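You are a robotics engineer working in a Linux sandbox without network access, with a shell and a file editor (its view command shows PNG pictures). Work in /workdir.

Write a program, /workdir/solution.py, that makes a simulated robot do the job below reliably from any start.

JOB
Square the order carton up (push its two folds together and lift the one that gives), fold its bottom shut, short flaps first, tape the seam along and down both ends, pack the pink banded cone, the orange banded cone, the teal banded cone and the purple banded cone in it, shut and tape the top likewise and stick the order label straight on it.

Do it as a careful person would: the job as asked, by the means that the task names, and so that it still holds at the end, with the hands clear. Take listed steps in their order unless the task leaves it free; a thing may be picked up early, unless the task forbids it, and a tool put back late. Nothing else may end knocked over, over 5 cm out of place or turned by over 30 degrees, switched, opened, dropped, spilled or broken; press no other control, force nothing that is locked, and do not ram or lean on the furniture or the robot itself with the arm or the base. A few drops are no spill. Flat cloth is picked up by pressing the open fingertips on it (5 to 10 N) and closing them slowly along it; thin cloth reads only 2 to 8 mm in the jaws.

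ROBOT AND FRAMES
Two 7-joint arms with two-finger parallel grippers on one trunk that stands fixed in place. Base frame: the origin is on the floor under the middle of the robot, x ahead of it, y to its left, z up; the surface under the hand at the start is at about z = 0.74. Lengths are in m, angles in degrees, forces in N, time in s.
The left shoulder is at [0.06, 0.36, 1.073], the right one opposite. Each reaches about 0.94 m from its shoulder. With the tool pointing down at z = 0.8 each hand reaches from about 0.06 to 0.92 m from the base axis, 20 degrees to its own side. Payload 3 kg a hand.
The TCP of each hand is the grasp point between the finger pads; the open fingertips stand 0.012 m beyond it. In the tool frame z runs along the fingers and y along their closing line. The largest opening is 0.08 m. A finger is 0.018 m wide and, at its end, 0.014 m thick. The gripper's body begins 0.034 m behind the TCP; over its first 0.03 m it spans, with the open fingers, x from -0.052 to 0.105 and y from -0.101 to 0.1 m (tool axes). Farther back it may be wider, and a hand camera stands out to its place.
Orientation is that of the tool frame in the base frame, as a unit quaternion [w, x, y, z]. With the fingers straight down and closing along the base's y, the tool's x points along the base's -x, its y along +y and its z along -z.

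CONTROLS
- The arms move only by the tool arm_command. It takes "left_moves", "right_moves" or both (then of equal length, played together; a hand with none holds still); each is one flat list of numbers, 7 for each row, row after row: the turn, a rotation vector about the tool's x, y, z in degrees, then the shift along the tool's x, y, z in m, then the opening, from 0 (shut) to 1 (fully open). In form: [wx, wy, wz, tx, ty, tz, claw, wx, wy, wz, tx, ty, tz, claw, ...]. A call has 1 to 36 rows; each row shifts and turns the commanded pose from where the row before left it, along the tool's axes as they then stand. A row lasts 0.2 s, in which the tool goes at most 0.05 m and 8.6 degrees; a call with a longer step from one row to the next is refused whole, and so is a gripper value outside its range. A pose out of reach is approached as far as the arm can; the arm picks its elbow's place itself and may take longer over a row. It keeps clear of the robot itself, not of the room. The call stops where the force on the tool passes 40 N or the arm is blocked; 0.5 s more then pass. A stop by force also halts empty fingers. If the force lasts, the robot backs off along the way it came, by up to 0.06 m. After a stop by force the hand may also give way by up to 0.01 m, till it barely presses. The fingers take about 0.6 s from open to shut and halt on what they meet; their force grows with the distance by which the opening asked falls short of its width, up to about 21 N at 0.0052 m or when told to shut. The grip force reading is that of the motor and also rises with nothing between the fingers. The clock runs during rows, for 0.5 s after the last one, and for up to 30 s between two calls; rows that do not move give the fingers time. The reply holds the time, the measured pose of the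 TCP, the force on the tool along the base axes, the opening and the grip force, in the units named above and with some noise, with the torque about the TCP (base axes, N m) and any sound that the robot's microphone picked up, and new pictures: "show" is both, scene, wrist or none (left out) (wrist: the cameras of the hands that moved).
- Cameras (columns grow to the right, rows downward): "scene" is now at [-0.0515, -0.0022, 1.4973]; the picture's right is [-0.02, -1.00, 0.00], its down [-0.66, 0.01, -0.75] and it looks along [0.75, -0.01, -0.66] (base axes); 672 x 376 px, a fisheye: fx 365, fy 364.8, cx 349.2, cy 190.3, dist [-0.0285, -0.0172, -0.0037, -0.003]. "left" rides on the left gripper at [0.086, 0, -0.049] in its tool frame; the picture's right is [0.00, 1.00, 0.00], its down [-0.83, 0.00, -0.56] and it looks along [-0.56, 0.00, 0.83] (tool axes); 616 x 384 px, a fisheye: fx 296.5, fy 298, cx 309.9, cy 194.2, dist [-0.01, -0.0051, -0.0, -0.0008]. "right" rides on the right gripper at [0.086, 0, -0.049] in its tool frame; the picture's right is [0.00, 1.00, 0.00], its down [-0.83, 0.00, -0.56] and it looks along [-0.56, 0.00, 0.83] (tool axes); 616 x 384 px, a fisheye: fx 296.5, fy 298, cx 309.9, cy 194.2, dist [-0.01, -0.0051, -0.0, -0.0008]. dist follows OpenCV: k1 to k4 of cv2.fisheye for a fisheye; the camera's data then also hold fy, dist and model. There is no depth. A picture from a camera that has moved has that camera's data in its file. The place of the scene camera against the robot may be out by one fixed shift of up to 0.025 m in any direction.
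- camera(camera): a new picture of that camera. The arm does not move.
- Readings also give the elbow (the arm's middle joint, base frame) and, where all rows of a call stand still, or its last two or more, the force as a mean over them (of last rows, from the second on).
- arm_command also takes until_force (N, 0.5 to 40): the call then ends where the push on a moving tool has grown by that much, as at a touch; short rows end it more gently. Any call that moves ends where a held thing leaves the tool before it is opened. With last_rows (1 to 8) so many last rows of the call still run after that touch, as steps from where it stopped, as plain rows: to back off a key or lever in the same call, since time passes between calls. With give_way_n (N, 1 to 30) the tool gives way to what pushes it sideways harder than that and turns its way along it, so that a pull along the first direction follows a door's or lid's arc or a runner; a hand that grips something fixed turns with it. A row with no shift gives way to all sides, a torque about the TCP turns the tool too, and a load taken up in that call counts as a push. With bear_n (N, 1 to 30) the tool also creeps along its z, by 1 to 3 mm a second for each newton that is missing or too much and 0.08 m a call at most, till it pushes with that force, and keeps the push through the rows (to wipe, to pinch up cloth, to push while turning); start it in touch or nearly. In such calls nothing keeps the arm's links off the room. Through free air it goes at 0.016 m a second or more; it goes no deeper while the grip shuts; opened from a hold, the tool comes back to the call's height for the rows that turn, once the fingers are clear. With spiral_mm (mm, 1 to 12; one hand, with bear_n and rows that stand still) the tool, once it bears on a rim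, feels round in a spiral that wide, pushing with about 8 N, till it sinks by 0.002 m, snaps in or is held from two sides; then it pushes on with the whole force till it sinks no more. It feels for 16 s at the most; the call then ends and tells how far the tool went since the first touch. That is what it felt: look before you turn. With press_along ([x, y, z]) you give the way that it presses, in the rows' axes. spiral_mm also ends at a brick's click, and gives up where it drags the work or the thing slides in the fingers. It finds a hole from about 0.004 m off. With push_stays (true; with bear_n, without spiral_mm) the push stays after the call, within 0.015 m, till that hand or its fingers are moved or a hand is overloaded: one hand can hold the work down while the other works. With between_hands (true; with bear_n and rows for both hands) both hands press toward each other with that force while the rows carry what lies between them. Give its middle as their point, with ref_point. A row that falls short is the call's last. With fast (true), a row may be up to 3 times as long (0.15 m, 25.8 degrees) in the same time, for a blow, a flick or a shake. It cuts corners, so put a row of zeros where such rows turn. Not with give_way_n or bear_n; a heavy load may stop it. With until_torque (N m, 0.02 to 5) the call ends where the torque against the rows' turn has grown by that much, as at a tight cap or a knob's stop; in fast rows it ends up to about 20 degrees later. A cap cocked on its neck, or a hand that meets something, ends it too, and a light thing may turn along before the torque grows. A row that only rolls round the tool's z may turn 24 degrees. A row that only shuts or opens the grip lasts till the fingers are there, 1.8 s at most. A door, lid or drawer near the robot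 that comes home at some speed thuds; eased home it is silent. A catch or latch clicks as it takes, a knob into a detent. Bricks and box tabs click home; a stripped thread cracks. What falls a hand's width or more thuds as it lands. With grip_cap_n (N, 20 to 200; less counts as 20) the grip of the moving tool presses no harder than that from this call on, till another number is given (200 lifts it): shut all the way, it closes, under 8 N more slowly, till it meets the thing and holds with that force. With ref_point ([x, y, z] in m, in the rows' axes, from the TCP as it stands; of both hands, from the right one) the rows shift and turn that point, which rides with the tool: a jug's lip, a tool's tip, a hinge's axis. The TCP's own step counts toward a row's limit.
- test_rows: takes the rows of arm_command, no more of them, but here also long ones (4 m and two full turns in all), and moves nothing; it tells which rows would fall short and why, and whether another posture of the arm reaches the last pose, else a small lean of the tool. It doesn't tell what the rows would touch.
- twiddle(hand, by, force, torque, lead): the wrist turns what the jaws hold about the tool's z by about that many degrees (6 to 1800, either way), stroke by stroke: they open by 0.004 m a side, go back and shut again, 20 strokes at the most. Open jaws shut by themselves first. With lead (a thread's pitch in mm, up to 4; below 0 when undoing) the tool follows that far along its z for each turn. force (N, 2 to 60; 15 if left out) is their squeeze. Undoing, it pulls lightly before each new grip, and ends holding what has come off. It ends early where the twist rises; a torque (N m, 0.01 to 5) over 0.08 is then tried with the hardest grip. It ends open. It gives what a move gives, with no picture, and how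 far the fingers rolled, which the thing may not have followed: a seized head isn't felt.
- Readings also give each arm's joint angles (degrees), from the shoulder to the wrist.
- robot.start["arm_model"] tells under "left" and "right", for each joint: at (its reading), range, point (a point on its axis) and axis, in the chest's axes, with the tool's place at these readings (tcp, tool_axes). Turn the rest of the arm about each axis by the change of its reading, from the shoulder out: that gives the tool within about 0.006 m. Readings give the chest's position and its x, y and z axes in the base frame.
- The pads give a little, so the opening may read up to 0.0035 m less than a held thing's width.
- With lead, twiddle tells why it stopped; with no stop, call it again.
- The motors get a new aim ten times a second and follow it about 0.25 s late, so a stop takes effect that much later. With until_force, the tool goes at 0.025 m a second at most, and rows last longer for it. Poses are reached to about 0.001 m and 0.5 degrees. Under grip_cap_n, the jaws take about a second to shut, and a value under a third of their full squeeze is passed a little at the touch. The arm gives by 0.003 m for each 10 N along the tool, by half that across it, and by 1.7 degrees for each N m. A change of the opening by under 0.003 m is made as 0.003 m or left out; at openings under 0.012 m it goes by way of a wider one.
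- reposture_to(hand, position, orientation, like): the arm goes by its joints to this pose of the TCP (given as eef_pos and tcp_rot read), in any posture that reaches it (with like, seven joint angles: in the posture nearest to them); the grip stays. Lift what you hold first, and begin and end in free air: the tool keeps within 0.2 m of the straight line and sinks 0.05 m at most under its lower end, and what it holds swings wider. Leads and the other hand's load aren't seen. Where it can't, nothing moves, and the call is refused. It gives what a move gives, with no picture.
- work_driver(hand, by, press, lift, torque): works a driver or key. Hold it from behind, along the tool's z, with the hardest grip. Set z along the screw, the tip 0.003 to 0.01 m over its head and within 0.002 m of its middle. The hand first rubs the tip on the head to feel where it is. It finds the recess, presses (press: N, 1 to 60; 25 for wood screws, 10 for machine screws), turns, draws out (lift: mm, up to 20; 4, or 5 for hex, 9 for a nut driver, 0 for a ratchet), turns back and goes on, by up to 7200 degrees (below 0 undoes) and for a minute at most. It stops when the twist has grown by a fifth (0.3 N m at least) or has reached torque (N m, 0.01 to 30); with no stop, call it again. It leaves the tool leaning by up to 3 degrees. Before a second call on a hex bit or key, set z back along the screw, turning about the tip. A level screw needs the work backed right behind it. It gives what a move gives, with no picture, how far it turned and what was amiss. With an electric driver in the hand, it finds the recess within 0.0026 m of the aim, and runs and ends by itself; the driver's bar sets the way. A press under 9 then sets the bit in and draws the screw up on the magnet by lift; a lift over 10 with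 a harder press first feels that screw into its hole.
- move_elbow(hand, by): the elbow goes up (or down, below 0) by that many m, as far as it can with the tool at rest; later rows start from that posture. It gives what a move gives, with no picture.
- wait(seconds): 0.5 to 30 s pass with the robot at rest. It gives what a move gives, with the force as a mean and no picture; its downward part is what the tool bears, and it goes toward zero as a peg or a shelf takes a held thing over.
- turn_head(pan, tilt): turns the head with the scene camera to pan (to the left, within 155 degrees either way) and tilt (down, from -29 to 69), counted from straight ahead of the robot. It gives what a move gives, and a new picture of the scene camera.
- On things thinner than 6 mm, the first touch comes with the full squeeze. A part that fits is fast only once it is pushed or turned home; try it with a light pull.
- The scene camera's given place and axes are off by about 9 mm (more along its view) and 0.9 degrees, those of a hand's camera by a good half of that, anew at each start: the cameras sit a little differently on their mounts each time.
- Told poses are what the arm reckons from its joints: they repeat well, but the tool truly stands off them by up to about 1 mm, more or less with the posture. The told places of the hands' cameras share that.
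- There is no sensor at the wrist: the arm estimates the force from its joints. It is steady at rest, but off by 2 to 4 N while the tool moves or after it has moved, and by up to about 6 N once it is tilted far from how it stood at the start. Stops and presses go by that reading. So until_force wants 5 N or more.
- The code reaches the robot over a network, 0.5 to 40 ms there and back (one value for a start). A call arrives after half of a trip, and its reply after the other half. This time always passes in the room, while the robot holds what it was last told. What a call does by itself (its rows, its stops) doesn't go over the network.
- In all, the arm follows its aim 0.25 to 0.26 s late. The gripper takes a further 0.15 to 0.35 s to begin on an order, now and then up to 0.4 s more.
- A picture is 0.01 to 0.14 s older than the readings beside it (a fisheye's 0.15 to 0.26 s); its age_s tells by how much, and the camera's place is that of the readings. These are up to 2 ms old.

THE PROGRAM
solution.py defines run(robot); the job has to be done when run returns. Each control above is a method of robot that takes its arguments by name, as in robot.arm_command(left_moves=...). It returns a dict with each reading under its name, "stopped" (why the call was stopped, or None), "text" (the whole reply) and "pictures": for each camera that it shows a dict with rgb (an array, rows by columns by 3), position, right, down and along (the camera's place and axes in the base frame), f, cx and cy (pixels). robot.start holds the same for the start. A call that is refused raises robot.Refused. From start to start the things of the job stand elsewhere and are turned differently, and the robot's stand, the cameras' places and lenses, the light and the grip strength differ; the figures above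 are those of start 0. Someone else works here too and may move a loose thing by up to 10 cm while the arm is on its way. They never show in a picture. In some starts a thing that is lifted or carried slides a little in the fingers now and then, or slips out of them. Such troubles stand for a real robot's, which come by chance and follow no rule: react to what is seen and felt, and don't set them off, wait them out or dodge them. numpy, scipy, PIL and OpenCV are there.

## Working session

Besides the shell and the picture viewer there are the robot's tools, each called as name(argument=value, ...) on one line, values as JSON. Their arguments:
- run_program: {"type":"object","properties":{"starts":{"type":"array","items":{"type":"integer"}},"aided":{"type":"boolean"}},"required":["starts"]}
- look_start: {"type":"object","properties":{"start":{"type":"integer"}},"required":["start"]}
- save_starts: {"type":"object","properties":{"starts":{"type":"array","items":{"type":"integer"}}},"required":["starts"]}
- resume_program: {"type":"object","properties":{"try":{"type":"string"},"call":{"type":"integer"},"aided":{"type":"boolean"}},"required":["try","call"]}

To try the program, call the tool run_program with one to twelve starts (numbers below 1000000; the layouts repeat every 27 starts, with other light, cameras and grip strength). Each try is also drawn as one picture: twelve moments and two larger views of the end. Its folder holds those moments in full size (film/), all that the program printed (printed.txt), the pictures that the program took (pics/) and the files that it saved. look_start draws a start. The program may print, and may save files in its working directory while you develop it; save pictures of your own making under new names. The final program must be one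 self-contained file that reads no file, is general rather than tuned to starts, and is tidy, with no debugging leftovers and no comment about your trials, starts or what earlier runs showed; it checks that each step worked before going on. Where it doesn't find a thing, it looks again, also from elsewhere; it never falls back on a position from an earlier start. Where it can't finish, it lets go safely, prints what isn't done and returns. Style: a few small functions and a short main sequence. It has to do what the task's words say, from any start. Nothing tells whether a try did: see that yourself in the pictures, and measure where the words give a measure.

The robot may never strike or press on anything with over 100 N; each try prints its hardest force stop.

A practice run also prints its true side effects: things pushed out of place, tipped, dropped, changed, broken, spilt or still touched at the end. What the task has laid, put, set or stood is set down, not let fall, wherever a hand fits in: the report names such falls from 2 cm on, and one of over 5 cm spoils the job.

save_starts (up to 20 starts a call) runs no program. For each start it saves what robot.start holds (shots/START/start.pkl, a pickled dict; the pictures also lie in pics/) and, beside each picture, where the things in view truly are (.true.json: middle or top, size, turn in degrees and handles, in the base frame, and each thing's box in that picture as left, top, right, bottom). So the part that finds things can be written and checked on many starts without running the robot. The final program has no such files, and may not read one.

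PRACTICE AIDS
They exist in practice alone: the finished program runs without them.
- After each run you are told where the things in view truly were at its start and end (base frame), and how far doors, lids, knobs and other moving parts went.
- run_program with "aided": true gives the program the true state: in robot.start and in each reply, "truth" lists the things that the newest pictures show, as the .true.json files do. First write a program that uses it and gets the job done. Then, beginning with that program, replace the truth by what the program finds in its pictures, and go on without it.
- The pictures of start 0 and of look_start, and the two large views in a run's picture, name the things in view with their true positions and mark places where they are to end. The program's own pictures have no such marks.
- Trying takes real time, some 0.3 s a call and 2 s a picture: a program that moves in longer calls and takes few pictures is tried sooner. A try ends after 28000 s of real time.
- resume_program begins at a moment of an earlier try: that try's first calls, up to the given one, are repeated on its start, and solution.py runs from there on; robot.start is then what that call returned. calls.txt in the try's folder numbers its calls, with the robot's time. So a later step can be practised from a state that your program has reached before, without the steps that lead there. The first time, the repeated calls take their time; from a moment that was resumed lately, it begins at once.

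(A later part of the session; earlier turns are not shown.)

```bash
cd /workdir; ./mk.sh src/[a-z]_*.py src/dbg.py /tmp/t_pack.py; cat src/f_seal.py src/g_main.py
```

```text
PLACES = (0.02, 0.048), (-0.02, 0.016), (0.02, -0.016), (-0.02, -0.048)    # of the cones in the carton


def flap_angle(room, top, out):
    """Finds the carton and how far its short or long upper flaps are folded inward."""
    return room.look("carton", flaps_shape(top, out), (-80, 110)).angle


def fold_short(room, top):
    """Folds the short flaps so far in that they stay level."""
    bot = room.bot
    for attempt in attempts("the short flaps would not stay folded", 4):
        angle, spot = flap_angle(room, top, X), room.spots["carton"]
        if angle > 85.5:
            return
        ready, most = short_pose(top, angle, 1, 0.012), 174 + 3 * attempt
        fold = [short_pose(top, a, 1) for a in [*np.linspace(angle, most, 15), most, most, most, 140, 120, 90]]
        bot.fly(spot.paths(pair(raised(ready, 0.035), ready, *fold[::4])), claw=1)
        if bot.move(spot.paths(pair(ready)), until_force=10):
            bot.move(spot.paths(pair(*fold, raised(fold[-1], 0.1))), step=0.02)


def bear_down(bot):
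    """Holds the shut flaps, and with them the carton, down under the right hand; False if it meets nothing."""
    bot.pinning = "right"
    return bot.press({"right": -Z}, 22, 3400, 0.021)


def fold_long(room, top, angle):
    """Shuts the long flaps and leaves the right hand holding both of them down; False if something was in the way."""
    bot, spot = room.bot, room.spots["carton"]
    point, axes = long_pose(top, angle, 1, 0.015)
    fold = [long_pose(top, a, 1) for a in np.linspace(angle, 90, 12)] + [long_pose(top, 90, 1, -0.004)]
    across = [pin_pose(top, *place, 33, 0.002) for place in ((0, -0.039, 90), (0.045, -0.02, 100), (0.045, 0, 115))]
    bot.fly(spot.paths(joined(pair((point - 0.09 * axes[:, 2] + Z * 0.04, axes), *fold[::4]), {"right": across})), claw=1)
    if not (bot.move(spot.paths(pair((point, axes))), step=0.03) and bot.move(spot.paths(pair(*fold)), step=0.02)):
        return False
    bot.move(spot.paths({"left": [pin_pose(top, 0, 0.043, -90, 38, -0.008)], "right": across[:1]}), step=0.01)
    bot.move(spot.paths({"right": across[1:]}), step=0.01, turn=4)
    held = bear_down(bot)
    bot.move(spot.paths({"left": [pin_pose(top, 0, t, -90, 38, up) for t, up in ((0.06, 0.03), (0.15, 0.12))]}))
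    return held


def take_gun(room, side=1):
    """Takes the gun up by its handle; with its plate up (side -1), the fingers slant in under that."""
    bot, hover = room.bot, handle_pose(0.22, 0.09)
    point, axes = low = handle_pose() if side > 0 else handle_pose(-0.005, -0.008, 29)
    for _ in attempts("the tape gun could not be taken"):
        bot.fly(room.spots["gun"].paths({"left": [hover, low]}), claw=0.8)
        spot = room.approach("gun", gun_shape(side), "left", lambda spot: spot.pose(hover))
        bot.move({"left": spot.pose((point - 0.055 * axes[:, 2], axes))})
        if bot.move({"left": spot.pose(low)}, until_force=8) and 0.018 < bot.grip("left", 0) < 0.026:
            bot.move({"left": spot.pose(raised(low, 0.1))}, step=0.02)
            if bot.move({"left": spot.pose(raised(low, 0.3))}) and bot.opening("left") > 0.018:
                return
        bot.grip("left", 0.8)


def turn_gun(bot):
    """Hangs the gun, which the left hand holds by its wrong side, from the right hand, and takes it back turned round."""
    def beside(gap, lean, roller=-Z):
        return vec(0.47, gap - 0.1, 1.24), frame(-Y, roller) @ rot(Y, lean)

    spin = [(vec(0.47, -0.1, 1.33), frame(-Z, x)) for x in (-Y, -X, Y)]
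    bot.fly({"left": [beside(0.17, 26, X), beside(0.17, 26), beside(0, 26)], "right": [raised(spin[0], 0.06), *spin]})
    bot.grip("right", 0.8)
    bot.move({"left": [beside(0.17, 26), beside(0, 26)]})
    bot.move({"right": spin[0]}, step=0.02)
    must(bot.grip("right", 0) > 0.018, "the tape gun could not be handed over")
    bot.grip("left", 0.9)
    for hand, path in (("left", beside(0.17, 8)), ("right", spin), ("left", beside(0, 8))):
        bot.move({hand: path}, step=0.03)
    bot.grip("left", 0)
    bot.grip("right", 0.8)
    bot.shift({"right": Z * 0.06})
    bot.move({"left": [beside(0.17, 8), beside(0.17, 8, X)]})


def fetch_gun(room, top):
    """Finds the gun that was lost, slides the carton clear of it and takes it up the right way round."""
    side = room.search_gun()
    bring(room, Need(high_clasp(top, 0.025), BOX, (-15, 25), "gun"), top, shut=True)
    take_gun(room, side)
    if side < 0:
        turn_gun(room.bot)


def gun_slip(bot):
    """How far the gun has slid and drooped in the left hand, as the camera there sees its roll of tape."""
    picture, (point, axes) = bot.picture("left"), bot.pose("left")

    def score(tries, size):
        turns = Rotation.from_euler("y", tries[:, 2:3], degrees=True).as_matrix() @ axes.T
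        hubs, width = HUB + tries[:, None, :3] * [1, 1, 0], 0.0002 + 0.006 * size
        band, beside = (point + np.hstack([ring(hubs, 0.038 + way, 72), ring(hubs, 0.0535 - way, 72)]) @ turns
                        for way in (width, -width))
        step = np.linalg.norm(picture.sample(band) - picture.sample(beside), axis=-1)
        marks = step / (step + 0.3) + picture.sample(band, "tape")
        return np.nansum(marks, 1) / (np.isfinite(marks).sum(1) + 5)

    best = anneal(score, vec(-0.03, -0.004, -5, 0), vec(0.03, 0.004, 35, 0), 2000)
    must(bot.opening("left") > 0.018 and score(best[None], 0.3)[0] > 0.8, "the tape gun is not in the hand")
    return {"slide": best[0], "droop": best[2]}


def put_gun(room):
    """Lays the held gun back in its place; False if it was lost."""
    bot, spot, ahead = room.bot, room.gun_place, 0
    if bot.claw["left"] > 0 or bot.opening("left") < 0.018:
        return False
    bot.fly(spot.paths({"left": [handle_pose(0.3), handle_pose()]}))
    with suppress(Failed):
        ahead = -gun_slip(bot)["slide"]
    bot.move({"left": spot.pose(handle_pose(0.11, ahead))})
    bot.move({"left": spot.pose(handle_pose(0.001, ahead))}, step=0.01)
    held, room.spots["gun"] = bot.opening("left") > 0.018, spot
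    bot.grip("left", 0.8)
    bot.shift({"left": Z * 0.1})
    return held


def return_gun(room, top):
    for _ in attempts("the tape gun could not be put back", 4):
        if put_gun(room):
            return
        with suppress(Failed):
            fetch_gun(room, top)


class Taping:
    """The tape gun in the left hand at the carton's upper seam."""

    def __init__(self, room, top):
        self.bot, self.spot, self.top = room.bot, room.spots["carton"], top
        self.grasp, self.shut, self.pry = gun_slip(self.bot), self.bot.opening("left"), 0

    def roll(self, *places, step=0.005, turn=8):
        poses = [self.spot.pose(roller_pose(self.top, *place, **self.grasp, pry=self.pry)) for place in places]
        self.bot.heard = ""
        must(self.bot.move({"left": poses}, step=step, turn=turn) and self.bot.opening("left") > 0.018, "the tape run broke off")
        return self.bot.heard

    def along_wall(self, way, places, effort):
        """Twists the roller onto an end wall, a little harder wherever the tape is not heard to go on."""
        self.pry = (3.5 + effort) * way
        for place in places:
            for _ in range(3):
                if "rip" in self.roll(place):
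                    break
                self.pry += 1.5 * way

    def onto_top(self):
        """Takes the roller over the near corner and finds the height at which it bears on the flaps."""
        self.roll((-0.12, 0.008, -3), (-0.117, 0.019, -3))
        self.pry = (self.bot.opening("left") - self.shut) / PRYING
        self.roll((-0.099, 0.019, -3))
        must(self.bot.press({"left": -Z}, 7.9, 2850, 0.022), "the roller found no carton")
        sunk = self.bot.aim["left"][0][2] - self.spot.z - roller_pose(self.top, 0, 0.01, -3, **self.grasp)[0][2]
        self.spot, self.pry = self.spot.shifted(z=sunk), (self.bot.opening("left") - self.shut) / PRYING


def run_tape(room, top, effort):
    """Rolls tape up the near wall, along the seam and down the far wall, and cuts it by tipping the gun."""
    bot, spot = room.bot, room.spots["carton"]
    side_pin = [spot.pose(pin_pose(top, 0, -0.058, 90, 38, up)) for up in (0.02, 0)]
    bot.fly(spot.paths({"left": [roller_pose(top, *place) for place in (*WAY_IN, (0, 0.01, 15), FAR_END[-1])]}))
    gun = Taping(room, top)
    gun.roll(*WAY_IN, step=0.045)
    gun.along_wall(1, NEAR_END, effort)
    gun.onto_top()
    gun.roll((-0.075, 0.01, -8))    # leaning back keeps the handle off the right wrist
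    bot.move({"right": [raised(bot.aim["right"], 0.025), side_pin[0]]})
    bot.move({"right": side_pin[1]}, step=0.01)
    bear_down(bot)
    gun.roll((0, 0.01, 12), (0.104, 0.009, 25), step=0.008)
    gun.roll((0.118, 0.014, 35), (0.129, 0.008, 47), (0.129, -0.012, 58))
    gun.along_wall(-1, FAR_END, effort)
    any("snap" in gun.roll((0.121, -0.05, lean), turn=3) for lean in (40, 35, 30))
    gun.roll((0.145, -0.05, 40))
    gun.roll((0.145, 0.05, 25), WAY_IN[0], step=0.02)


def taped(room, pictures, line):
    """Whether there is tape along a line on the carton: its colour or, where it gleams, a change from the card beside it."""
    tape, *bare = (room.spots["carton"].place(np.vstack([line + Y * t for t in ts]))
                   for ts in ((-0.006, 0.006), (-0.045, -0.045), (0.045, 0.045)))
    seen = []
    for picture in pictures:
        change = np.fmin(*(np.linalg.norm(picture.sample(tape) - picture.sample(beside), axis=-1) for beside in bare))
        seen.append((picture.sample(tape, "tape") > 0.5) | (change > 0.2))
    return np.any(seen, 0).mean() > 0.85


def tape_on_top(room, top):
    return taped(room, room.pictures, np.linspace(vec(-0.095, 0, top + 0.002), vec(0.095, 0, top + 0.002), 12))


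def tape_down_end(room, top, end):
    """Whether the tape runs down the far (end 1) or near (-1) wall; its gloss can hide it from one side."""
    spot, pictures = room.spots["carton"], []
    leg = np.linspace(vec(0.109 * end, 0, top - 0.012), vec(0.109 * end, 0, top - 0.048), 3)
    for s, t, up in ((0.195, 0.01, 0.03), (0.21, 0.06, 0.1), (0.18, -0.01, 0.01)):
        view = spot.pose((vec(s * end, t, top + up), frame(-Z, Y)))
        room.bot.fly({"left": [raised(view, 0.1), view]}, claw=0)
        room.bot.move({"left": view})
        pictures.append(room.bot.picture("left"))
        if taped(room, pictures, leg):
            return True
    return False


def seal(room, top):
    """Shuts and tapes the carton's upper end, short flaps first."""
    bot, begun, effort = room.bot, False, 0
    for _ in attempts("the seam could not be taped", 5):
        bot.pinning = None
        if begun:
            bring(room, sealing(top), top, shut=True)
        angle = 40 if begun else flap_angle(room, top, Y)
        if angle < 30:
            fold_short(room, top)
        if not fold_long(room, top, angle):
            continue
        begun, aimed_at = True, room.spots["carton"]
        if not room.look("carton", shut_shape(top), hands=["left"], reach=0.03).spot.near(aimed_at, 0.016, 8):
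            continue    # the carton has slid, so the right hand may miss one flap
        with suppress(Failed):
            take_gun(room)
            run_tape(room, top, effort)
            effort += 4
        bot.pinning = None
        return_gun(room, top)
        room.look("carton", shut_shape(top))
        if tape_on_top(room, top) and all(tape_down_end(room, top, end) for end in (-1, 1)):
            return


def turn_over(room):
    """Turns the carton bottom down and takes it to a place where its top can be sealed."""
    for _ in attempts("the carton could not be turned over"):
        wish = room.plan(sealing(UPRIGHT), bring(room, LIFTING, INVERTED, shut=True))[0]
        if flip(room, room.plan(LOWERING, wish)[0]):
            break
    bring(room, sealing(UPRIGHT), UPRIGHT, shut=False)


def splay(room):
    """Bends the top flaps outward, out of the packing hand's way."""
    bot, spot = room.bot, room.spots["carton"]
    for pose, most, rest in ((long_pose, -105, -50), (short_pose, -60, -20)):
        ready = pose(UPRIGHT, 0, -1, 0.008)
        bend = [pose(UPRIGHT, angle, -1) for angle in [*range(0, most - 1, -15), most + 20, rest]]
        bot.fly(spot.paths(pair(raised(ready, 0.07), *bend[::3])), claw=1)
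        bot.move(spot.paths(pair(ready, *bend, raised(bend[-1], 0.08))), step=0.02)
    must(flap_angle(room, UPRIGHT, Y) < -35, "the top flaps would not stay open")


def regain_cone(room, colour):
    """Stands a cone that was lost in packing aside again, with the carton taken out of the way meanwhile."""
    room.spots["lost cone"] = room.search_cone(colour)._replace(yaw=room.spots["carton"].yaw)
    room.spots["open carton"] = bring(room, MAKING_WAY, UPRIGHT, shut=False)
    del room.spots["lost cone"]
    recover_cone(room, colour)
    clear_bench(room)
    del room.spots["open carton"]
    bring(room, sealing(UPRIGHT), UPRIGHT, shut=False)


def pack(room, colour, place):
    """Stands a cone at that place (s, t) in the carton, and looks whether it is in."""
    (axes, pose), inside = packing_poses(*place), lattice(np.linspace(-0.1, 0.1, 51), np.linspace(-0.07, 0.07, 36), UPRIGHT)
    for _ in attempts("the %s cone could not be packed" % colour, 5):
        spot = room.spots["carton"]
        with suppress(Failed):
            held = pick_cone(room, colour, 0.086, [rot(Z, spot.yaw) @ axes], spot)
            put_cone(room.bot, spot.pose(pose), 0.21, back=(room.spots[colour].at(z=0.086), held))
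        if min(np.nansum(picture.sample(spot.place(inside), colour)) for picture in room.overhead(spot, 0.45)) > 12:
            del room.spots[colour]
            return
        regain_cone(room, colour)


def take_label(room):
    """Peels the label off its feeder by the end that stands proud."""
    bot, end = room.bot, vec(-0.053, 0, 0.082)
    for _ in attempts("the label could not be taken"):
        path = [label_pose(end + off, 35) for off in (Z * 0.1 - X * 0.06, -X * 0.05, 0)]
        bot.fly(joined(room.spots["label"].paths({"right": path}), room.spots["carton"].paths({"right": lay_path()})), claw=0.4)
        spot = room.approach("label", label_shape, "right", lambda spot: spot.pose(path[0]))
        bot.move({"right": spot.pose(path[1])})
        bot.move({"right": spot.pose(path[2])}, step=0.01)
        bot.grip("right", 0)
        bot.move({"right": [spot.pose(label_pose(end + (s, 0, z), 35)) for s, z in ((-0.01, 0.01), (-0.03, 0.05))]}, step=0.005)
        bot.move({"right": spot.pose(label_pose(end + (-0.05, 0, 0.19), 35))}, step=0.01)
        bare = bot.picture("right").sample(spot.place(label_shape(0).patches["white"]), "slate")
        if np.nanmean(bare) > 0.4 or bot.opening("right") > 0.0002:
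            return


def dab(bot, spot, s):
    """Presses the label on under the left fingertips."""
    bot.move({"left": [raised(bot.aim["left"], 0.02), *(spot.pose(dab_pose(s, up)) for up in (0.015, 0))]}, step=0.01)
    bot.press({"left": -Z}, 12, 3000, 0.02)


def hold_label(bot, spot):
    """Brings the left hand onto the far end of the label that the right hand still holds."""
    point, axes = dab_pose(0.04, 0.02)
    bot.pinning = "right"
    bot.fly(spot.paths({"left": [(point - 0.14 * axes[:, 2], axes), dab_pose(0.04), dab_pose(-0.04)]}), claw=0)
    bot.pinning = None
    bot.move({"left": spot.pose((point, axes))}, step=0.03)
    dab(bot, spot, 0.04)


def stick_label(room):
    """Rolls the label down on the carton's top and presses it on."""
    bot = room.bot
    spot = bring(room, LABELLING, UPRIGHT, shut=True)
    take_label(room)
    lay = lay_path()
    bot.move(spot.paths({"right": [raised(lay[0], 0.07), raised(lay[0], 0.02)]}), step=0.02, turn=4)
    bot.move(spot.paths({"right": lay}), step=0.005)
    hold_label(bot, spot)
    bot.grip("right", 0.2)
    bot.move(spot.paths({"right": peel_path()}), step=0.005)
    bot.shift({"right": Z * 0.05 - spot.t * 0.2})
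    for s in (0, -0.04):
        dab(bot, spot, s)
    place = room.spots["label"] = spot.shifted(0, LABEL_LINE)
    must(room.look("label", stuck_shape).spot.near(place, 0.03, 6), "the label is not straight")


# ---------------------------------------------------------------- the job

def begin_bottom(room):
    """The short flaps keep the carton square while it is taken to where it can be taped."""
    fold_short(room, INVERTED)
    bring(room, sealing(INVERTED), INVERTED, shut=False)


def pack_all(room):
    for colour, place in zip(CONES, PLACES):
        pack(room, colour, place)


def let_go(room):
    """Lays the gun down if it is in the hand, opens both hands and takes them up."""
    bot = room.bot
    bot.pinning = None
    put_gun(room)
    bot.shift(dict.fromkeys(SIDE, 0 * Z), claw=0.6)
    bot.clear()


STEPS = (("find the things", Room.find_all),
         ("stand the cones aside", clear_bench),
         ("open the carton out", open_out),
         ("stand it up", stand_up),
         ("square it", square_up),
         ("fold the short bottom flaps", begin_bottom),
         ("shut and tape the bottom", lambda room: seal(room, INVERTED)),
         ("turn the carton over", turn_over),
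         ("open its top wide", splay),
         ("pack the cones", pack_all),
         ("shut and tape the top", lambda room: seal(room, UPRIGHT)),
         ("stick the label on", stick_label))


def run(robot):
    room = Room(Bot(robot))
    for number, (_, step) in enumerate(STEPS):
        try:
            step(room)
        except (Failed, robot.Refused) as trouble:
            print("Stopped: %s. Not done: %s." % (trouble, ", ".join(name for name, _ in STEPS[number:])))
            break
    let_go(room)
```

run_program(starts=[4055,4057], aided=true)

```text
start 4055: the program ran to its end; ended at 2262 s after 1398 calls; force stops 0; side effects: none; picture: runs/118_start4055/film.png
truly, at the start (base frame, m): pink banded cone middle [0.436, -0.171, 0.787], turned -152.0 degrees; order carton inside top [0.605, 0.129, 0.818], turned -115.0 degrees; orange banded cone middle [0.512, -0.219, 0.787], turned -71.0 degrees; teal banded cone middle [0.622, -0.351, 0.787], turned -22.0 degrees; purple banded cone middle [0.731, -0.286, 0.787], turned 11.0 degrees; order label middle [0.737, -0.144, 0.815], turned -112.0 degrees; order carton left wall middle [0.667, 0.133, 0.748], turned to 2.0 degrees (shut 90.0, open 0.0); order carton left bottom flap middle [0.581, 0.173, 0.748], turned to 0.0 degrees (shut 90.0, open 0.0); order carton left top flap middle [0.753, 0.092, 0.748], turned to 0.0 degrees (shut 90.0, open 0.0); order carton front bottom flap middle [0.565, 0.148, 0.742], turned to 0.0 degrees (shut 90.0, open 0.0); order carton front top flap middle [0.744, 0.064, 0.742], turned to 0.0 degrees (shut 90.0, open 0.0); order carton back wall middle [0.591, -0.03, 0.751], turned to 178.0 degrees (shut 90.0, open 0.0); order carton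 back bottom flap middle [0.501, 0.012, 0.751], turned to 0.0 degrees (shut 90.0, open 0.0); order carton right wall middle [0.578, -0.057, 0.744], turned to 2.0 degrees (shut 90.0, open 0.0); order carton right top flap middle [0.664, -0.098, 0.744], turned to -0.0 degrees (shut 90.0, open 0.0); order carton back top flap middle [0.68, -0.072, 0.751], turned to 0.0 degrees (shut 90.0, open 0.0)
truly, at the end (base frame, m): order carton middle [0.52, 0.163, 0.802], turned 11.0 degrees; order label middle [0.547, 0.054, 0.865], turned -80.0 degrees; order carton front top flap middle [0.528, 0.125, 0.863], turned to 90.2 degrees (shut 90.0, open 0.0); order carton right top flap middle [0.601, 0.102, 0.859], turned to 90.0 degrees (shut 90.0, open 0.0); order carton left top flap middle [0.466, 0.073, 0.859], turned to 90.0 degrees (shut 90.0, open 0.0); order carton back top flap middle [0.539, 0.049, 0.863], turned to 90.3 degrees (shut 90.0, open 0.0); order carton left wall middle [0.429, 0.066, 0.802], turned to 91.5 degrees (shut 90.0, open 0.0); red tape gun middle [0.589, 0.386, 0.769], turned 1.0 degrees
truly, parts that move: order carton left wall turns from 90 (shut) to 0 (open) degrees: 2 at the start, 2 to 135 on the way, 91.5 at the end; order carton left bottom flap turns from 90 (shut) to 0 (open) degrees: 0 at the start, 0 to 98.2 on the way, 89.7 at the end; order carton left top flap turns from 90 (shut) to 0 (open) degrees: 0 at the start, -24.1 to 90.5 on the way, 90 at the end; order carton front bottom flap turns from 90 (shut) to 0 (open) degrees: 0 at the start, -1.4 to 90.3 on the way, 90 at the end; order carton front top flap turns from 90 (shut) to 0 (open) degrees: 0 at the start, -48.7 to 90.4 on the way, 90.2 at the end; order carton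 back wall turns from 90 (shut) to 0 (open) degrees: 178 at the start, 45 to 178 on the way, 88.5 at the end; order carton back bottom flap turns from 90 (shut) to 0 (open) degrees: 0 at the start, -14.5 to 90.3 on the way, 90 at the end; order carton right wall turns from 90 (shut) to 0 (open) degrees: 2 at the start, 2 to 135 on the way, 91.5 at the end

start 4057: the program ran to its end; ended at 1814 s after 1132 calls; force stops 0; side effects: order cone on the floor; picture: runs/118_start4057/film.png
truly, at the start (base frame, m): pink banded cone middle [0.88, -0.23, 0.787], turned 104.0 degrees; order carton inside top [0.584, 0.044, 0.818], turned -77.0 degrees; orange banded cone middle [0.635, -0.274, 0.787], turned -136.0 degrees; teal banded cone middle [0.554, -0.25, 0.787], turned -117.0 degrees; purple banded cone middle [0.653, -0.453, 0.787], turned -73.0 degrees; order label middle [0.783, -0.354, 0.815], turned -102.0 degrees; order carton left bottom flap middle [0.538, 0.065, 0.748], turned to 0.0 degrees (shut 90.0, open 0.0); order carton front bottom flap middle [0.541, 0.034, 0.742], turned to 0.0 degrees (shut 90.0, open 0.0); order carton back bottom flap middle [0.574, -0.112, 0.751], turned to 0.0 degrees (shut 90.0, open 0.0); order carton left wall middle [0.631, 0.085, 0.748], turned to 2.0 degrees (shut 90.0, open 0.0); label feeder middle [0.808, -0.359, 0.777], turned -102.0 degrees; order carton back wall middle [0.67, -0.09, 0.751], turned to 178.0 degrees (shut 90.0, open 0.0); order carton right wall middle [0.677, -0.12, 0.744], turned to 2.0 degrees (shut 90.0, open 0.0)
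truly, at the end (base frame, m): order carton middle [0.567, 0.089, 0.802], turned 21.0 degrees; pink banded cone middle [0.422, -0.847, 0.018], turned -114.0 degrees; order carton inside top [0.594, 0.017, 0.748], turned 21.0 degrees; orange banded cone middle [0.583, -0.7, 0.787], turned -140.0 degrees; teal banded cone middle [0.654, -0.599, 0.787], turned -117.0 degrees; purple banded cone middle [0.542, -0.6, 0.787], turned -73.0 degrees; order label middle [0.783, -0.354, 0.815], turned -102.0 degrees; order carton front top flap middle [0.557, 0.116, 0.888], turned to -48.5 degrees (shut 90.0, open 0.0); order carton left top flap middle [0.476, -0.027, 0.894], turned to -25.3 degrees (shut 90.0, open 0.0); order carton right top flap middle [0.706, 0.059, 0.894], turned to -23.5 degrees (shut 90.0, open 0.0); order carton left wall middle [0.491, -0.022, 0.802], turned to 92.4 degrees (shut 90.0, open 0.0); order carton back top flap middle [0.626, -0.083, 0.889], turned to -48.1 degrees (shut 90.0, open 0.0); order carton right wall middle [0.691, 0.054, 0.802], turned to 92.4 degrees (shut 90.0, open 0.0); red tape gun middle [0.713, 0.271, 0.769], turned 0.0 degrees; order carton front bottom flap middle [0.581, 0.053, 0.742], turned to 90.1 degrees (shut 90.0, open 0.0)
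truly, parts that move: order carton left bottom flap turns from 90 (shut) to 0 (open) degrees: 0 at the start, 0 to 97.5 on the way, 89.8 at the end; order carton front bottom flap turns from 90 (shut) to 0 (open) degrees: 0 at the start, -1.4 to 90.3 on the way, 90.1 at the end; order carton back bottom flap turns from 90 (shut) to 0 (open) degrees: 0 at the start, -21.3 to 90.3 on the way, 90 at the end; order carton left wall turns from 90 (shut) to 0 (open) degrees: 2 at the start, 2 to 135 on the way, 92.4 at the end; order carton back wall turns from 90 (shut) to 0 (open) degrees: 178 at the start, 45 to 178 on the way, 87.6 at the end; order carton right wall turns from 90 (shut) to 0 (open) degrees: 2 at the start, 2 to 135 on the way, 92.4 at the end; order carton back top flap turns from 90 (shut) to 0 (open) degrees: 0 at the start, -60.5 to 2.4 on the way, -48.1 at the end; order carton left top flap turns from 90 (shut) to 0 (open) degrees: 0 at the start, -25.3 to 0 on the way, -25.3 at the end
FAILED pack Failed('the pink cone could not be found')
```

```bash
cd /workdir; for r in runs/118_start4057; do echo $r; grep -nE "WAY|DROPPED|RECOVERED|REFUSED|SHORT|PICK" $r/log.txt | cut -c1-220 | tail -40; done; tail -90 runs/118_start4057/log.txt | cut -c1-200; cat src/dbg.py
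```

```text
runs/118_start4057
383:  SHORT pick_cone/approach right  row 1 (row 1: the arm is stretched; short by 0.033 m and 0.0 degrees)
387:  SHORT fly/clear right  row 1 (row 1: the arm is stretched; short by 0.029 m and 0.0 degrees)
388:  SHORT look/fly right  row 7 (row 7: the arm is stretched; short by 0.028 m and 0.0 degrees)
389:  SHORT look/fly right  row 1 (row 1: the arm is stretched; short by 0.036 m and 0.0 degrees)
392:  SHORT look/fly right  row 6 (row 6: the arm is stretched; short by 0.044 m and 0.0 degrees)
393:  SHORT look/fly right  row 1 (row 1: the arm is stretched; short by 0.043 m and 0.0 degrees)
401:  SHORT overhead/fly right  row 9 (row 9: the arm is stretched; short by 0.04 m and 0.0 degrees)
402:  SHORT overhead/fly right  row 1 (row 1: the arm is stretched; short by 0.041 m and 0.0 degrees)
405:  SHORT recover_cone/overhead right  row 1 (row 1: the arm is stretched; short by 0.038 m and 4.0 degrees)
406:  SHORT recover_cone/overhead right  row 1 (row 1: the arm is stretched; short by 0.038 m and 4.0 degrees)
410:  SHORT fly/clear right  row 1 (row 1: the arm is stretched; short by 0.019 m and 0.0 degrees)
414:  SHORT pick_cone/fly right  row 10 (row 10: the arm is stretched; short by 0.021 m and 0.0 degrees)
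415:  SHORT pick_cone/fly right  row 1 (row 1: the arm is stretched; short by 0.035 m and 0.0 degrees)
418:  SHORT pick_cone/approach right  row 1 (row 1: the arm is stretched; short by 0.032 m and 0.0 degrees)
419:  SHORT pick_cone/approach right  row 1 (row 1: the arm is stretched; short by 0.032 m and 0.0 degrees)
423:  SHORT fly/clear right  row 1 (row 1: the arm is stretched; short by 0.02 m and 0.0 degrees)
424:  SHORT look/fly right  row 7 (row 7: the arm is stretched; short by 0.027 m and 0.0 degrees)
425:  SHORT look/fly right  row 1 (row 1: the arm is stretched; short by 0.036 m and 0.0 degrees)
428:  SHORT look/fly right  row 6 (row 6: the arm is stretched; short by 0.044 m and 0.0 degrees)
429:  SHORT look/fly right  row 1 (row 1: the arm is stretched; short by 0.043 m and 0.0 degrees)
437:  SHORT overhead/fly right  row 9 (row 9: the arm is stretched; short by 0.04 m and 0.0 degrees)
438:  SHORT overhead/fly right  row 1 (row 1: the arm is stretched; short by 0.041 m and 0.0 degrees)
441:  SHORT recover_cone/overhead right  row 1 (row 1: the arm is stretched; short by 0.038 m and 4.0 degrees)
442:  SHORT recover_cone/overhead right  row 1 (row 1: the arm is stretched; short by 0.038 m and 4.0 degrees)
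446:WAY 856,-725,-2.5 s-0.022 claw 0.62 False [-0.98  0.   -0.17] 2.3
447:  SHORT fly/clear right  row 1 (row 1: the arm is stretched; short by 0.019 m and 0.0 degrees)
448:  SHORT move_fallen/fly right  row 12 (row 12: the arm is stretched; short by 0.023 m and 0.0 degrees)
449:  SHORT move_fallen/fly right  row 1 (row 1: the arm is stretched; short by 0.023 m and 0.0 degrees)
452:  SHORT move_fallen/move_fallen right  row 1 (row 1: the arm is stretched; short by 0.01 m and 0.0 degrees)
453:  SHORT move_fallen/move_fallen right  row 1 (row 1: the arm is stretched; short by 0.02 m and 0.0 degrees)
456:  SHORT move_fallen/lift_cone right  row 2 (row 2: the arm is stretched; short by 0.043 m and 0.0 degrees)
457:  SHORT move_fallen/lift_cone right  row 1 (row 1: the arm is stretched; short by 0.029 m and 0.0 degrees)
462:  SHORT fly/clear right  row 2 (row 2: the arm is stretched; short by 0.011 m and 0.0 degrees)
463:  SHORT overhead/fly right  row 9 (row 9: the arm is stretched; short by 0.04 m and 0.0 degrees)
464:  SHORT overhead/fly right  row 1 (row 1: the arm is stretched; short by 0.041 m and 0.0 degrees)
467:  SHORT recover_cone/overhead right  row 1 (row 1: the arm is stretched; short by 0.039 m and 4.0 degrees)
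468:  SHORT recover_cone/overhead right  row 1 (row 1: the arm is stretched; short by 0.038 m and 4.0 degrees)
472:WAY 851,-730,150.1 s0.022 claw 0.85 True [ 0.94  0.   -0.34] 0.3
473:  SHORT fly/clear right  row 1 (row 1: the arm is stretched; short by 0.019 m and 0.0 degrees)
478:  SHORT fly/clear right  row 6 (row 6: the arm is stretched; short by 0.04 m and 0.0 degrees)
  SHORT pick_cone/fly right  row 1 (row 1: the arm is stretched; short by 0.035 m and 0.0 degrees)
[894 1464] pick_cone/fly | r 770,-656,981 e-70,64,51 a0 F-2,-2,1 o68 !q-23,66,-8,25,15,96,-136 
[894 1464] pick_cone/fly | r 770,-656,981 e-70,64,51 a0 F-2,-2,1 o68 !q-23,66,-8,25,15,96,-136 
  SHORT pick_cone/approach right  row 1 (row 1: the arm is stretched; short by 0.032 m and 0.0 degrees)
  SHORT pick_cone/approach right  row 1 (row 1: the arm is stretched; short by 0.032 m and 0.0 degrees)
[896 1466] pick_cone/approach | r 770,-657,975 e-70,63,95 a0 F0,-2,1 o68 !q-23,66,-8,26,15,96,-136 
[896 1466] pick_cone/approach | r 770,-657,975 e-70,63,95 a0 F0,-2,1 o68 !q-23,66,-8,26,15,96,-136 
  fit pick_cone/approach [155] pink 818,-721,0.0 a0 c0.25 s0.38 guess 840,-720,0.0
  SHORT fly/clear right  row 1 (row 1: the arm is stretched; short by 0.02 m and 0.0 degrees)
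  SHORT look/fly right  row 7 (row 7: the arm is stretched; short by 0.027 m and 0.0 degrees)
  SHORT look/fly right  row 1 (row 1: the arm is stretched; short by 0.036 m and 0.0 degrees)
[903 1480] look/fly | r 732,-526,1181 e-97,52,-3 a0 F-1,0,1 o68 !q-3,49,-9,29,-20,114,-12 
[903 1480] look/fly | r 732,-526,1181 e-97,52,-3 a0 F-1,0,1 o68 !q-3,49,-9,29,-20,114,-12 
  SHORT look/fly right  row 6 (row 6: the arm is stretched; short by 0.044 m and 0.0 degrees)
  SHORT look/fly right  row 1 (row 1: the arm is stretched; short by 0.043 m and 0.0 degrees)
[909 1490] look/fly | r 698,-492,1176 e-198,91,2 a0 F0,0,1 o68 !q-1,50,-4,27,-24,126,-10 
[909 1490] look/fly | r 698,-492,1176 e-198,91,2 a0 F0,0,1 o68 !q-1,50,-4,27,-24,126,-10 
  fit approach/look [156, 157] pink 835,-705,-5.0 a90 c0.41 s0.52 guess 840,-720,0.0
  fit approach/look [156, 157, 158] pink 833,-708,27.5 a90 c0.39 s0.51 guess 840,-720,0.0
[922 1510] pack/overhead | r 590,8,1110 e0,0,0 a0 F-1,-2,1 o68 
  fit bring/look [167, 168] card 590,17,20.6 a-49 c1.00 s0.54 guess 590,17,20.6 true 591,16,21.2 btf=-48 bw=88 ftf=-48 ltf=-25 lw=92 rtf=-24 rw=92
  plan regain_cone/bring 612,17,15.1 cost 0.08 here 0.26
  SHORT overhead/fly right  row 9 (row 9: the arm is stretched; short by 0.04 m and 0.0 degrees)
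  SHORT overhead/fly right  row 1 (row 1: the arm is stretched; short by 0.041 m and 0.0 degrees)
[974 1577] overhead/fly | r 710,-655,1086 e-130,154,57 a0 F-1,-2,2 o80 !q-34,60,1,24,33,114,65 
[974 1577] overhead/fly | r 710,-655,1086 e-130,154,57 a0 F-1,-2,2 o80 !q-34,60,1,24,33,114,65 
  SHORT recover_cone/overhead right  row 1 (row 1: the arm is stretched; short by 0.038 m and 4.0 degrees)
  SHORT recover_cone/overhead right  row 1 (row 1: the arm is stretched; short by 0.038 m and 4.0 degrees)
[978 1581] recover_cone/overhead | r 711,-656,1084 e-129,75,43 a15 F0,-2,1 o80 !q-35,59,3,28,30,112,64 
[978 1581] recover_cone/overhead | r 711,-656,1084 e-129,75,43 a15 F0,-2,1 o80 !q-35,59,3,28,30,112,64 
  fit regain_cone/recover_cone [175, 176] pink white 856,-725,-2.5 a0 c0.77 s0.53 guess 840,-720,0.0
WAY 856,-725,-2.5 s-0.022 claw 0.62 False [-0.98  0.   -0.17] 2.3
  SHORT fly/clear right  row 1 (row 1: the arm is stretched; short by 0.019 m and 0.0 degrees)
  SHORT move_fallen/fly right  row 12 (row 12: the arm is stretched; short by 0.023 m and 0.0 degrees)
  SHORT move_fallen/fly right  row 1 (row 1: the arm is stretched; short by 0.023 m and 0.0 degrees)
[985 1594] move_fallen/fly | r 818,-710,966 e-15,14,8 a0 F-1,-2,1 o50 !q-24,69,-7,27,11,75,-25 
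[985 1594] move_fallen/fly | r 818,-710,966 e-15,14,8 a0 F-1,-2,1 o50 !q-24,69,-7,27,11,75,-25 
  SHORT move_fallen/move_fallen right  row 1 (row 1: the arm is stretched; short by 0.01 m and 0.0 degrees)
  SHORT move_fallen/move_fallen right  row 1 (row 1: the arm is stretched; short by 0.02 m and 0.0 degrees)
[987 1596] move_fallen/move_fallen | r 821,-711,928 e-13,13,81 a0 F-2,-3,2 o50 !q-25,70,-2,31,6,70,-24 
[987 1596] move_fallen/move_fallen | r 821,-711,928 e-13,13,81 a0 F-2,-3,2 o50 !q-25,70,-2,31,6,70,-24 
  SHORT move_fallen/lift_cone right  row 2 (row 2: the arm is stretched; short by 0.043 m and 0.0 degrees)
  SHORT move_fallen/lift_cone right  row 1 (row 1: the arm is stretched; short by 0.029 m and 0.0 degrees)
[989 1600] move_fallen/lift_cone | r 821,-714,870 e-13,9,112 a0 F-2,-1,1 o50 !q-26,77,1,26,3,68,-24 
[989 1600] move_fallen/lift_cone | r 821,-714,870 e-13,9,112 a0 F-2,-1,1 o50 !q-26,77,1,26,3,68,-24 
[990 1601] move_fallen/lift_cone | r 821,-715,870 e0,0,0 a0 F-2,-1,1 o50 
AGAIN the pink cone could not be stood up again
  SHORT fly/clear right  row 2 (row 2: the arm is stretched; short by 0.011 m and 0.0 degrees)
  SHORT overhead/fly right  row 9 (row 9: the arm is stretched; short by 0.04 m and 0.0 degrees)
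  SHORT overhead/fly right  row 1 (row 1: the arm is stretched; short by 0.041 m and 0.0 degrees)
[1014 1636] overhead/fly | r 710,-654,1086 e-130,154,57 a0 F0,-2,2 o80 !q-33,59,-4,27,36,114,63 
[1014 1636] overhead/fly | r 710,-654,1086 e-130,154,57 a0 F0,-2,2 o80 !q-33,59,-4,27,36,114,63 
  SHORT recover_cone/overhead right  row 1 (row 1: the arm is stretched; short by 0.039 m and 4.0 degrees)
  SHORT recover_cone/overhead right  row 1 (row 1: the arm is stretched; short by 0.038 m and 4.0 degrees)
[1018 1639] recover_cone/overhead | r 711,-655,1085 e-129,76,43 a15 F0,-2,2 o80 !q-34,59,-1,28,33,113,63 
[1018 1639] recover_cone/overhead | r 711,-655,1085 e-129,76,43 a15 F0,-2,2 o80 !q-34,59,-1,28,33,113,63 
  fit regain_cone/recover_cone [183, 184] pink white 851,-730,150.1 a0 c0.85 s0.58 guess 840,-720,0.0
WAY 851,-730,150.1 s0.022 claw 0.85 True [ 0.94  0.   -0.34] 0.3
  SHORT fly/clear right  row 1 (row 1: the arm is stretched; short by 0.019 m and 0.0 degrees)
[1025 1652] move_fallen/move_fallen | r 832,-718,848 e0,0,0 a0 F-1,-2,0 o68 
[1026 1656] move_fallen/lift_cone | r 831,-719,758 e0,0,0 a0 F0,-1,1 o68 
[1027 1658] move_fallen/lift_cone | r 831,-719,758 e0,0,0 a0 F-1,-1,1 o45 
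[1028 1659] move_fallen/lift_cone | r 832,-719,873 e0,0,0 a0 F0,0,-1 o45 
  SHORT fly/clear right  row 6 (row 6: the arm is stretched; short by 0.04 m and 0.0 degrees)
[1033 1673] put_cone/put_cone | r 544,-799,950 e0,1,0 a0 F-1,-2,2 o45 
[1034 1674] put_cone/put_cone | r 544,-799,858 e0,1,1 a0 F-1,-1,1 o44 
[1035 1677] put_cone/put_cone | r 543,-800,815 e-1,0,6 a0 F1,-4,4 o44 STOP stopped in row 2 (right hand): the force on the tool changed by as muc
[1036 1678] put_cone/put_cone | r 544,-800,815 e1,0,0 a0 F0,-4,4 o48 
[1037 1679] put_cone/put_cone | r 544,-800,815 e1,0,0 a0 F0,-4,3 o64 
[1038 1681] put_cone/put_cone | r 544,-799,954 e1,1,0 a0 F0,-2,0 o64  heard: thud
  MOVED bring/look pink banded cone [ 855. -732.  758.   -0.   95.] [ 422. -847.   18.   -0.   95.]
  fit bring/look [185, 186] card 591,17,20.5 a-49 c1.00 s0.54 guess 590,17,20.6 true 591,16,21.2 btf=-48 bw=88 ftf=-48 ltf=-25 lw=92 rtf=-24 rw=92
  plan regain_cone/bring 590,16,20.8 cost 0.88 here 0.89
AGAIN the pink cone could not be packed
[1050 1706] pick_cone/approach | r 544,-800,880 e0,0,0 a0 F-1,-1,2 o68 
  fit pick_cone/approach [187] pink 531,-802,0.0 a0 c0.00 s0.46 guess 544,-800,0.0
  fit approach/look [188, 189] pink 728,-566,-24.7 a90 c0.00 s0.53 guess 544,-800,0.0
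  fit approach/look [188, 189, 190] pink 721,-571,36.9 a90 c0.00 s0.40 guess 544,-800,0.0
[1073 1744] pack/overhead | r 591,9,1110 e0,0,0 a0 F-1,-2,0 o68 
pots["lost cone"] = room.search_cone(colour)._replace(yaw=room.spots["carton"].yaw)
                              ~~~~~~~~~~~~~~~~^^^^^^^^
  File "solution.py", line 687, in search_cone
    return next(self.blotches(colour, "the %s cone" % colour))
  File "solution.py", line 681, in blotches
    for _ in self.surveys(what):
             ~~~~~~~~~~~~^^^^^^
  File "solution.py", line 668, in surveys
    raise Failed(what + " could not be found")
<run_path>.Failed: the pink cone could not be found


# ---- debugging
import pickle, sys, time, os, traceback
np.set_printoptions(precision=4, suppress=True, linewidth=220)
TRUTH = {}; SEEN = {}; LOG = open('log.txt', 'w'); NPIC = [0]; NCALL = [0]
def log(*a): print(*a, file=LOG, flush=True)
def where(k=2):
    f = sys._getframe(k); names = []
    while f and f.f_code.co_name != 'run':
        if f.f_code.co_name not in ('call', 'dcall', 'move', 'shift', 'dmove', '<lambda>', '<listcomp>', '<dictcomp>', 'dev_run', 'dlocate', 'dplan', 'grip', '<genexpr>'): names.append(f.f_code.co_name)
        f = f.f_back
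    return '/'.join(names[::-1][-2:])
_move, _call, _picture, _locate, _plan = Bot.move, Bot.call, Bot.picture, locate, Room.plan
fmt = lambda s: '%.0f,%.0f,%.1f' % (s[0] * 1000, s[1] * 1000, s[2])
def note(rep):
    for t in rep.get('truth') or []:
        if isinstance(t, dict): TRUTH[t['name']] = t
def dcall(self, control, **a):
    NCALL[0] += 1
    try: r = _call(self, control, **a)
    except Exception as e: log('REFUSED', where(), control, str(e)[:150]); raise
    for l in self.reply['text'].split('\n'):
        if 'out of reach' in l: log('  SHORT', where(), l[:6], l[l.find('row'):][:110])
    if control == 'reposture_to' and (self.reply['stopped'] or np.abs(np.subtract(a['like'], self.reply[a['hand'] + '_joint angles'])).max() > 25):
        log('  swing', a['hand'], np.round(a['like']), 'got', np.round(self.reply[a['hand'] + '_joint angles']), self.reply['stopped'] or '')
    return r
def dmove(self, paths, *a, **k):
    r = _move(self, paths, *a, **k); rep = self.reply; w = where(); s = '[%d %.0f] %s' % (NCALL[0], rep['clock'], w); bad = not r
    for h, path in paths.items():
        q, Q = path[-1] if isinstance(path, list) else path; p, R = self.pose(h)
        ang = np.degrees(np.linalg.norm(Rotation.from_matrix(R.T @ Q).as_rotvec()))
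        s += ' | %s %s e%s a%.0f F%s o%.0f' % (h[0], ','.join('%.0f' % v for v in p * 1000), ','.join('%.0f' % v for v in (p - q) * 1000), ang, ','.join('%.0f' % v for v in self.force(h)), self.opening(h) * 1000)
        if ('run_tape' in w or 'roll' in w) and h == 'left': s += ' T%.2f O%.1f' % (vec(*rep['left_torque']) @ R[:, 2], self.opening(h) * 1000)
        if ang > 4 or np.linalg.norm(p - q) > .015: s += ' !q' + ','.join('%.0f' % v for v in rep[h + '_joint angles']); bad = True
    heard = [l[:60] for l in rep['text'].split('\n') if l.startswith('heard')]
    if bad or heard or not ('fly' in w or 'clear' in w.split('/')[-1:] or 'survey' in w): log(s.replace('-0,', '0,').replace('-0 ', '0 '), ('STOP ' + rep['stopped'][:70]) if rep['stopped'] else '', *heard)
    return r
def dpicture(self, hand):
    self.call('wait', seconds=0.5); NCALL[0] += 1
    rep = self.robot.camera(camera=hand); data = rep['pictures'][hand]; TRUTH.clear(); note(rep); NPIC[0] += 1
    for n, t in TRUTH.items():
        if n in ('order label', 'label feeder', 'red tape gun') or 'banded cone' in n:
            v = vec(*t['centre'], t.get('yaw', 0) / 1000 * ('cone' not in n), t.get('tilt', 0) / 1000) * 1000
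            if n in SEEN and np.abs(v - SEEN[n]).max() > 4 and not (n == 'red tape gun' and self.opening('left') < .03): log('  MOVED', where(), n, np.round(SEEN[n]), np.round(v))
            if not (n == 'red tape gun' and self.opening('left') < .03): SEEN[n] = v
    pickle.dump(dict(data=data, mount=self.mount[hand], white=self.white[hand], truth=dict(TRUTH), hand=hand), open('p%03d_%s_%s.pkl' % (NPIC[0], where().replace('/', '.'), hand), 'wb'))
    p = Picture(data, self.mount[hand], self.white[hand]); p.truth = dict(TRUTH); p.n = NPIC[0]; return p
def true_carton(T):
    P = {k: np.array(t['centre'] if 'wall' in n else t['pivot']) for k in ('left', 'right', 'front', 'back') for n, t in T.items() if n.startswith('order carton ' + k) and ('flap' in n or 'centre' in t)}
    A = [unit(t['axis']) for n, t in T.items() if 'flap' in n and n.split()[2] in ('front', 'back')]
    C = [(P[a] + P[b]) / 2 for a, b in (('left', 'right'), ('front', 'back')) if a in P and b in P]
    return fmt([*C[-1][:2], (np.degrees(np.arctan2(A[0][1], A[0][0])) + 60) % 180 - 60]) if C and A else '?'
def dlocate(pictures, shape, guess, spread, angles=(0, 0)):
    f = _locate(pictures, shape, guess, spread, angles); T = {}
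    for p in pictures: T.update(getattr(p, 'truth', {}))
    w = where(); c = 'carton' if any('card' == k for k in shape(0).patches) else ''
    log('  fit', w, [getattr(p, 'n', 0) for p in pictures if hasattr(p, 'n')], *shape(0).patches, fmt(f.spot), 'a%.0f c%.2f s%.2f' % f[1:], 'guess', fmt(guess), *(['true', true_carton(T), ' '.join('%s=%.0f' % (''.join(x[0] for x in n[13:].split()), t['now']) for n, t in sorted(T.items()) if 'now' in t and abs(t['now']) > 1.5)] if c and T else []))
    if hasattr(pictures[0], 'n'): pickle.dump(dict(pics=[p.n for p in pictures], lines=[f.spot.place(l) for l in shape(f.angle).lines], fit=(tuple(f.spot), *f[1:]), guess=tuple(guess), spread=spread, angles=angles, shape=(shape.__qualname__.split('.')[0], {k: c.cell_contents for k, c in zip(shape.__code__.co_freevars, shape.__closure__ or ()) if k in ('top', 'out')})), open('f%03d.pkl' % pictures[-1].n, 'wb'))
    return f
def dplan(self, *a):
    s, c = _plan(self, *a); log('  plan', where(), fmt(s), 'cost %.2f here %.2f' % (c(s), c(self.spots['carton']))); return s, c
Bot.move, Bot.call, Bot.picture, locate, Room.plan = dmove, dcall, dpicture, dlocate, dplan
_slip = gun_slip
def gun_slip(bot):
    r = _slip(bot); log('  slip %.1f mm %.1f deg grip %.1f' % (r['slide'] * 1000, r['droop'], bot.reply['left_finger_force'])); return r
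_taped = taped
def taped(room, pictures, points):
    r = _taped(room, pictures, points); P = room.spots['carton'].place(points + Y * .006)
    log('  taped', where(), [p.n for p in pictures], r, ''.join('%d' % min(9, v * 10) for v in np.nan_to_num([p.sample(P, 'tape') for p in pictures]).max(0)))
    pickle.dump((pictures[0].n, tuple(room.spots['carton']), points), open('tape%03d.pkl' % pictures[0].n, 'wb')); return r
_attempts = attempts; ONCE = []
def attempts(what, count=3):
    for k in _attempts(what, count):
        if k > ('could not be slid' in what or 'would not stay' in what or 'brought' in what): log('AGAIN', what)
        if k and any(w in what for w in ONCE): raise Failed('debug stop')
        yield k
def dev_run(robot, steps, resume=None):
    """steps: list of (name, fn(room)); resume: (run folder, step name)"""
    if resume:
        st = pickle.load(open('/workdir/runs/%s/st_%s.pkl' % resume, 'rb')); start = dict(robot.start)
        robot.start.update({k: v for k, v in pickle.load(open('/workdir/shots/0/start.pkl', 'rb')).items() if k not in start})
    bot = Bot(robot); room = Room(bot)
    if resume:
        bot.aim, bot.claw, bot.mount, bot.white, NCALL[0], NPIC[0] = st['bot']; room.spots = {k: Spot(*v) for k, v in st['spots'].items()}; room.__dict__.update(st['more']); room.gun_place = room.spots['gun']
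        steps = steps[[n for n, _ in steps].index(resume[1]):]
    for name, fn in steps:
        pickle.dump(dict(bot=(bot.aim, bot.claw, bot.mount, bot.white, NCALL[0], NPIC[0]), spots={k: tuple(v) for k, v in room.spots.items()}, more={k: v for k, v in room.__dict__.items() if k in ('angle',)}), open('st_%s.pkl' % name, 'wb'))
        log('=====', name, 'after call', NCALL[0])
        try: fn(room)
        except Exception as e: log(traceback.format_exc()[-500:]); print('FAILED', name, repr(e)[:100]); return
```

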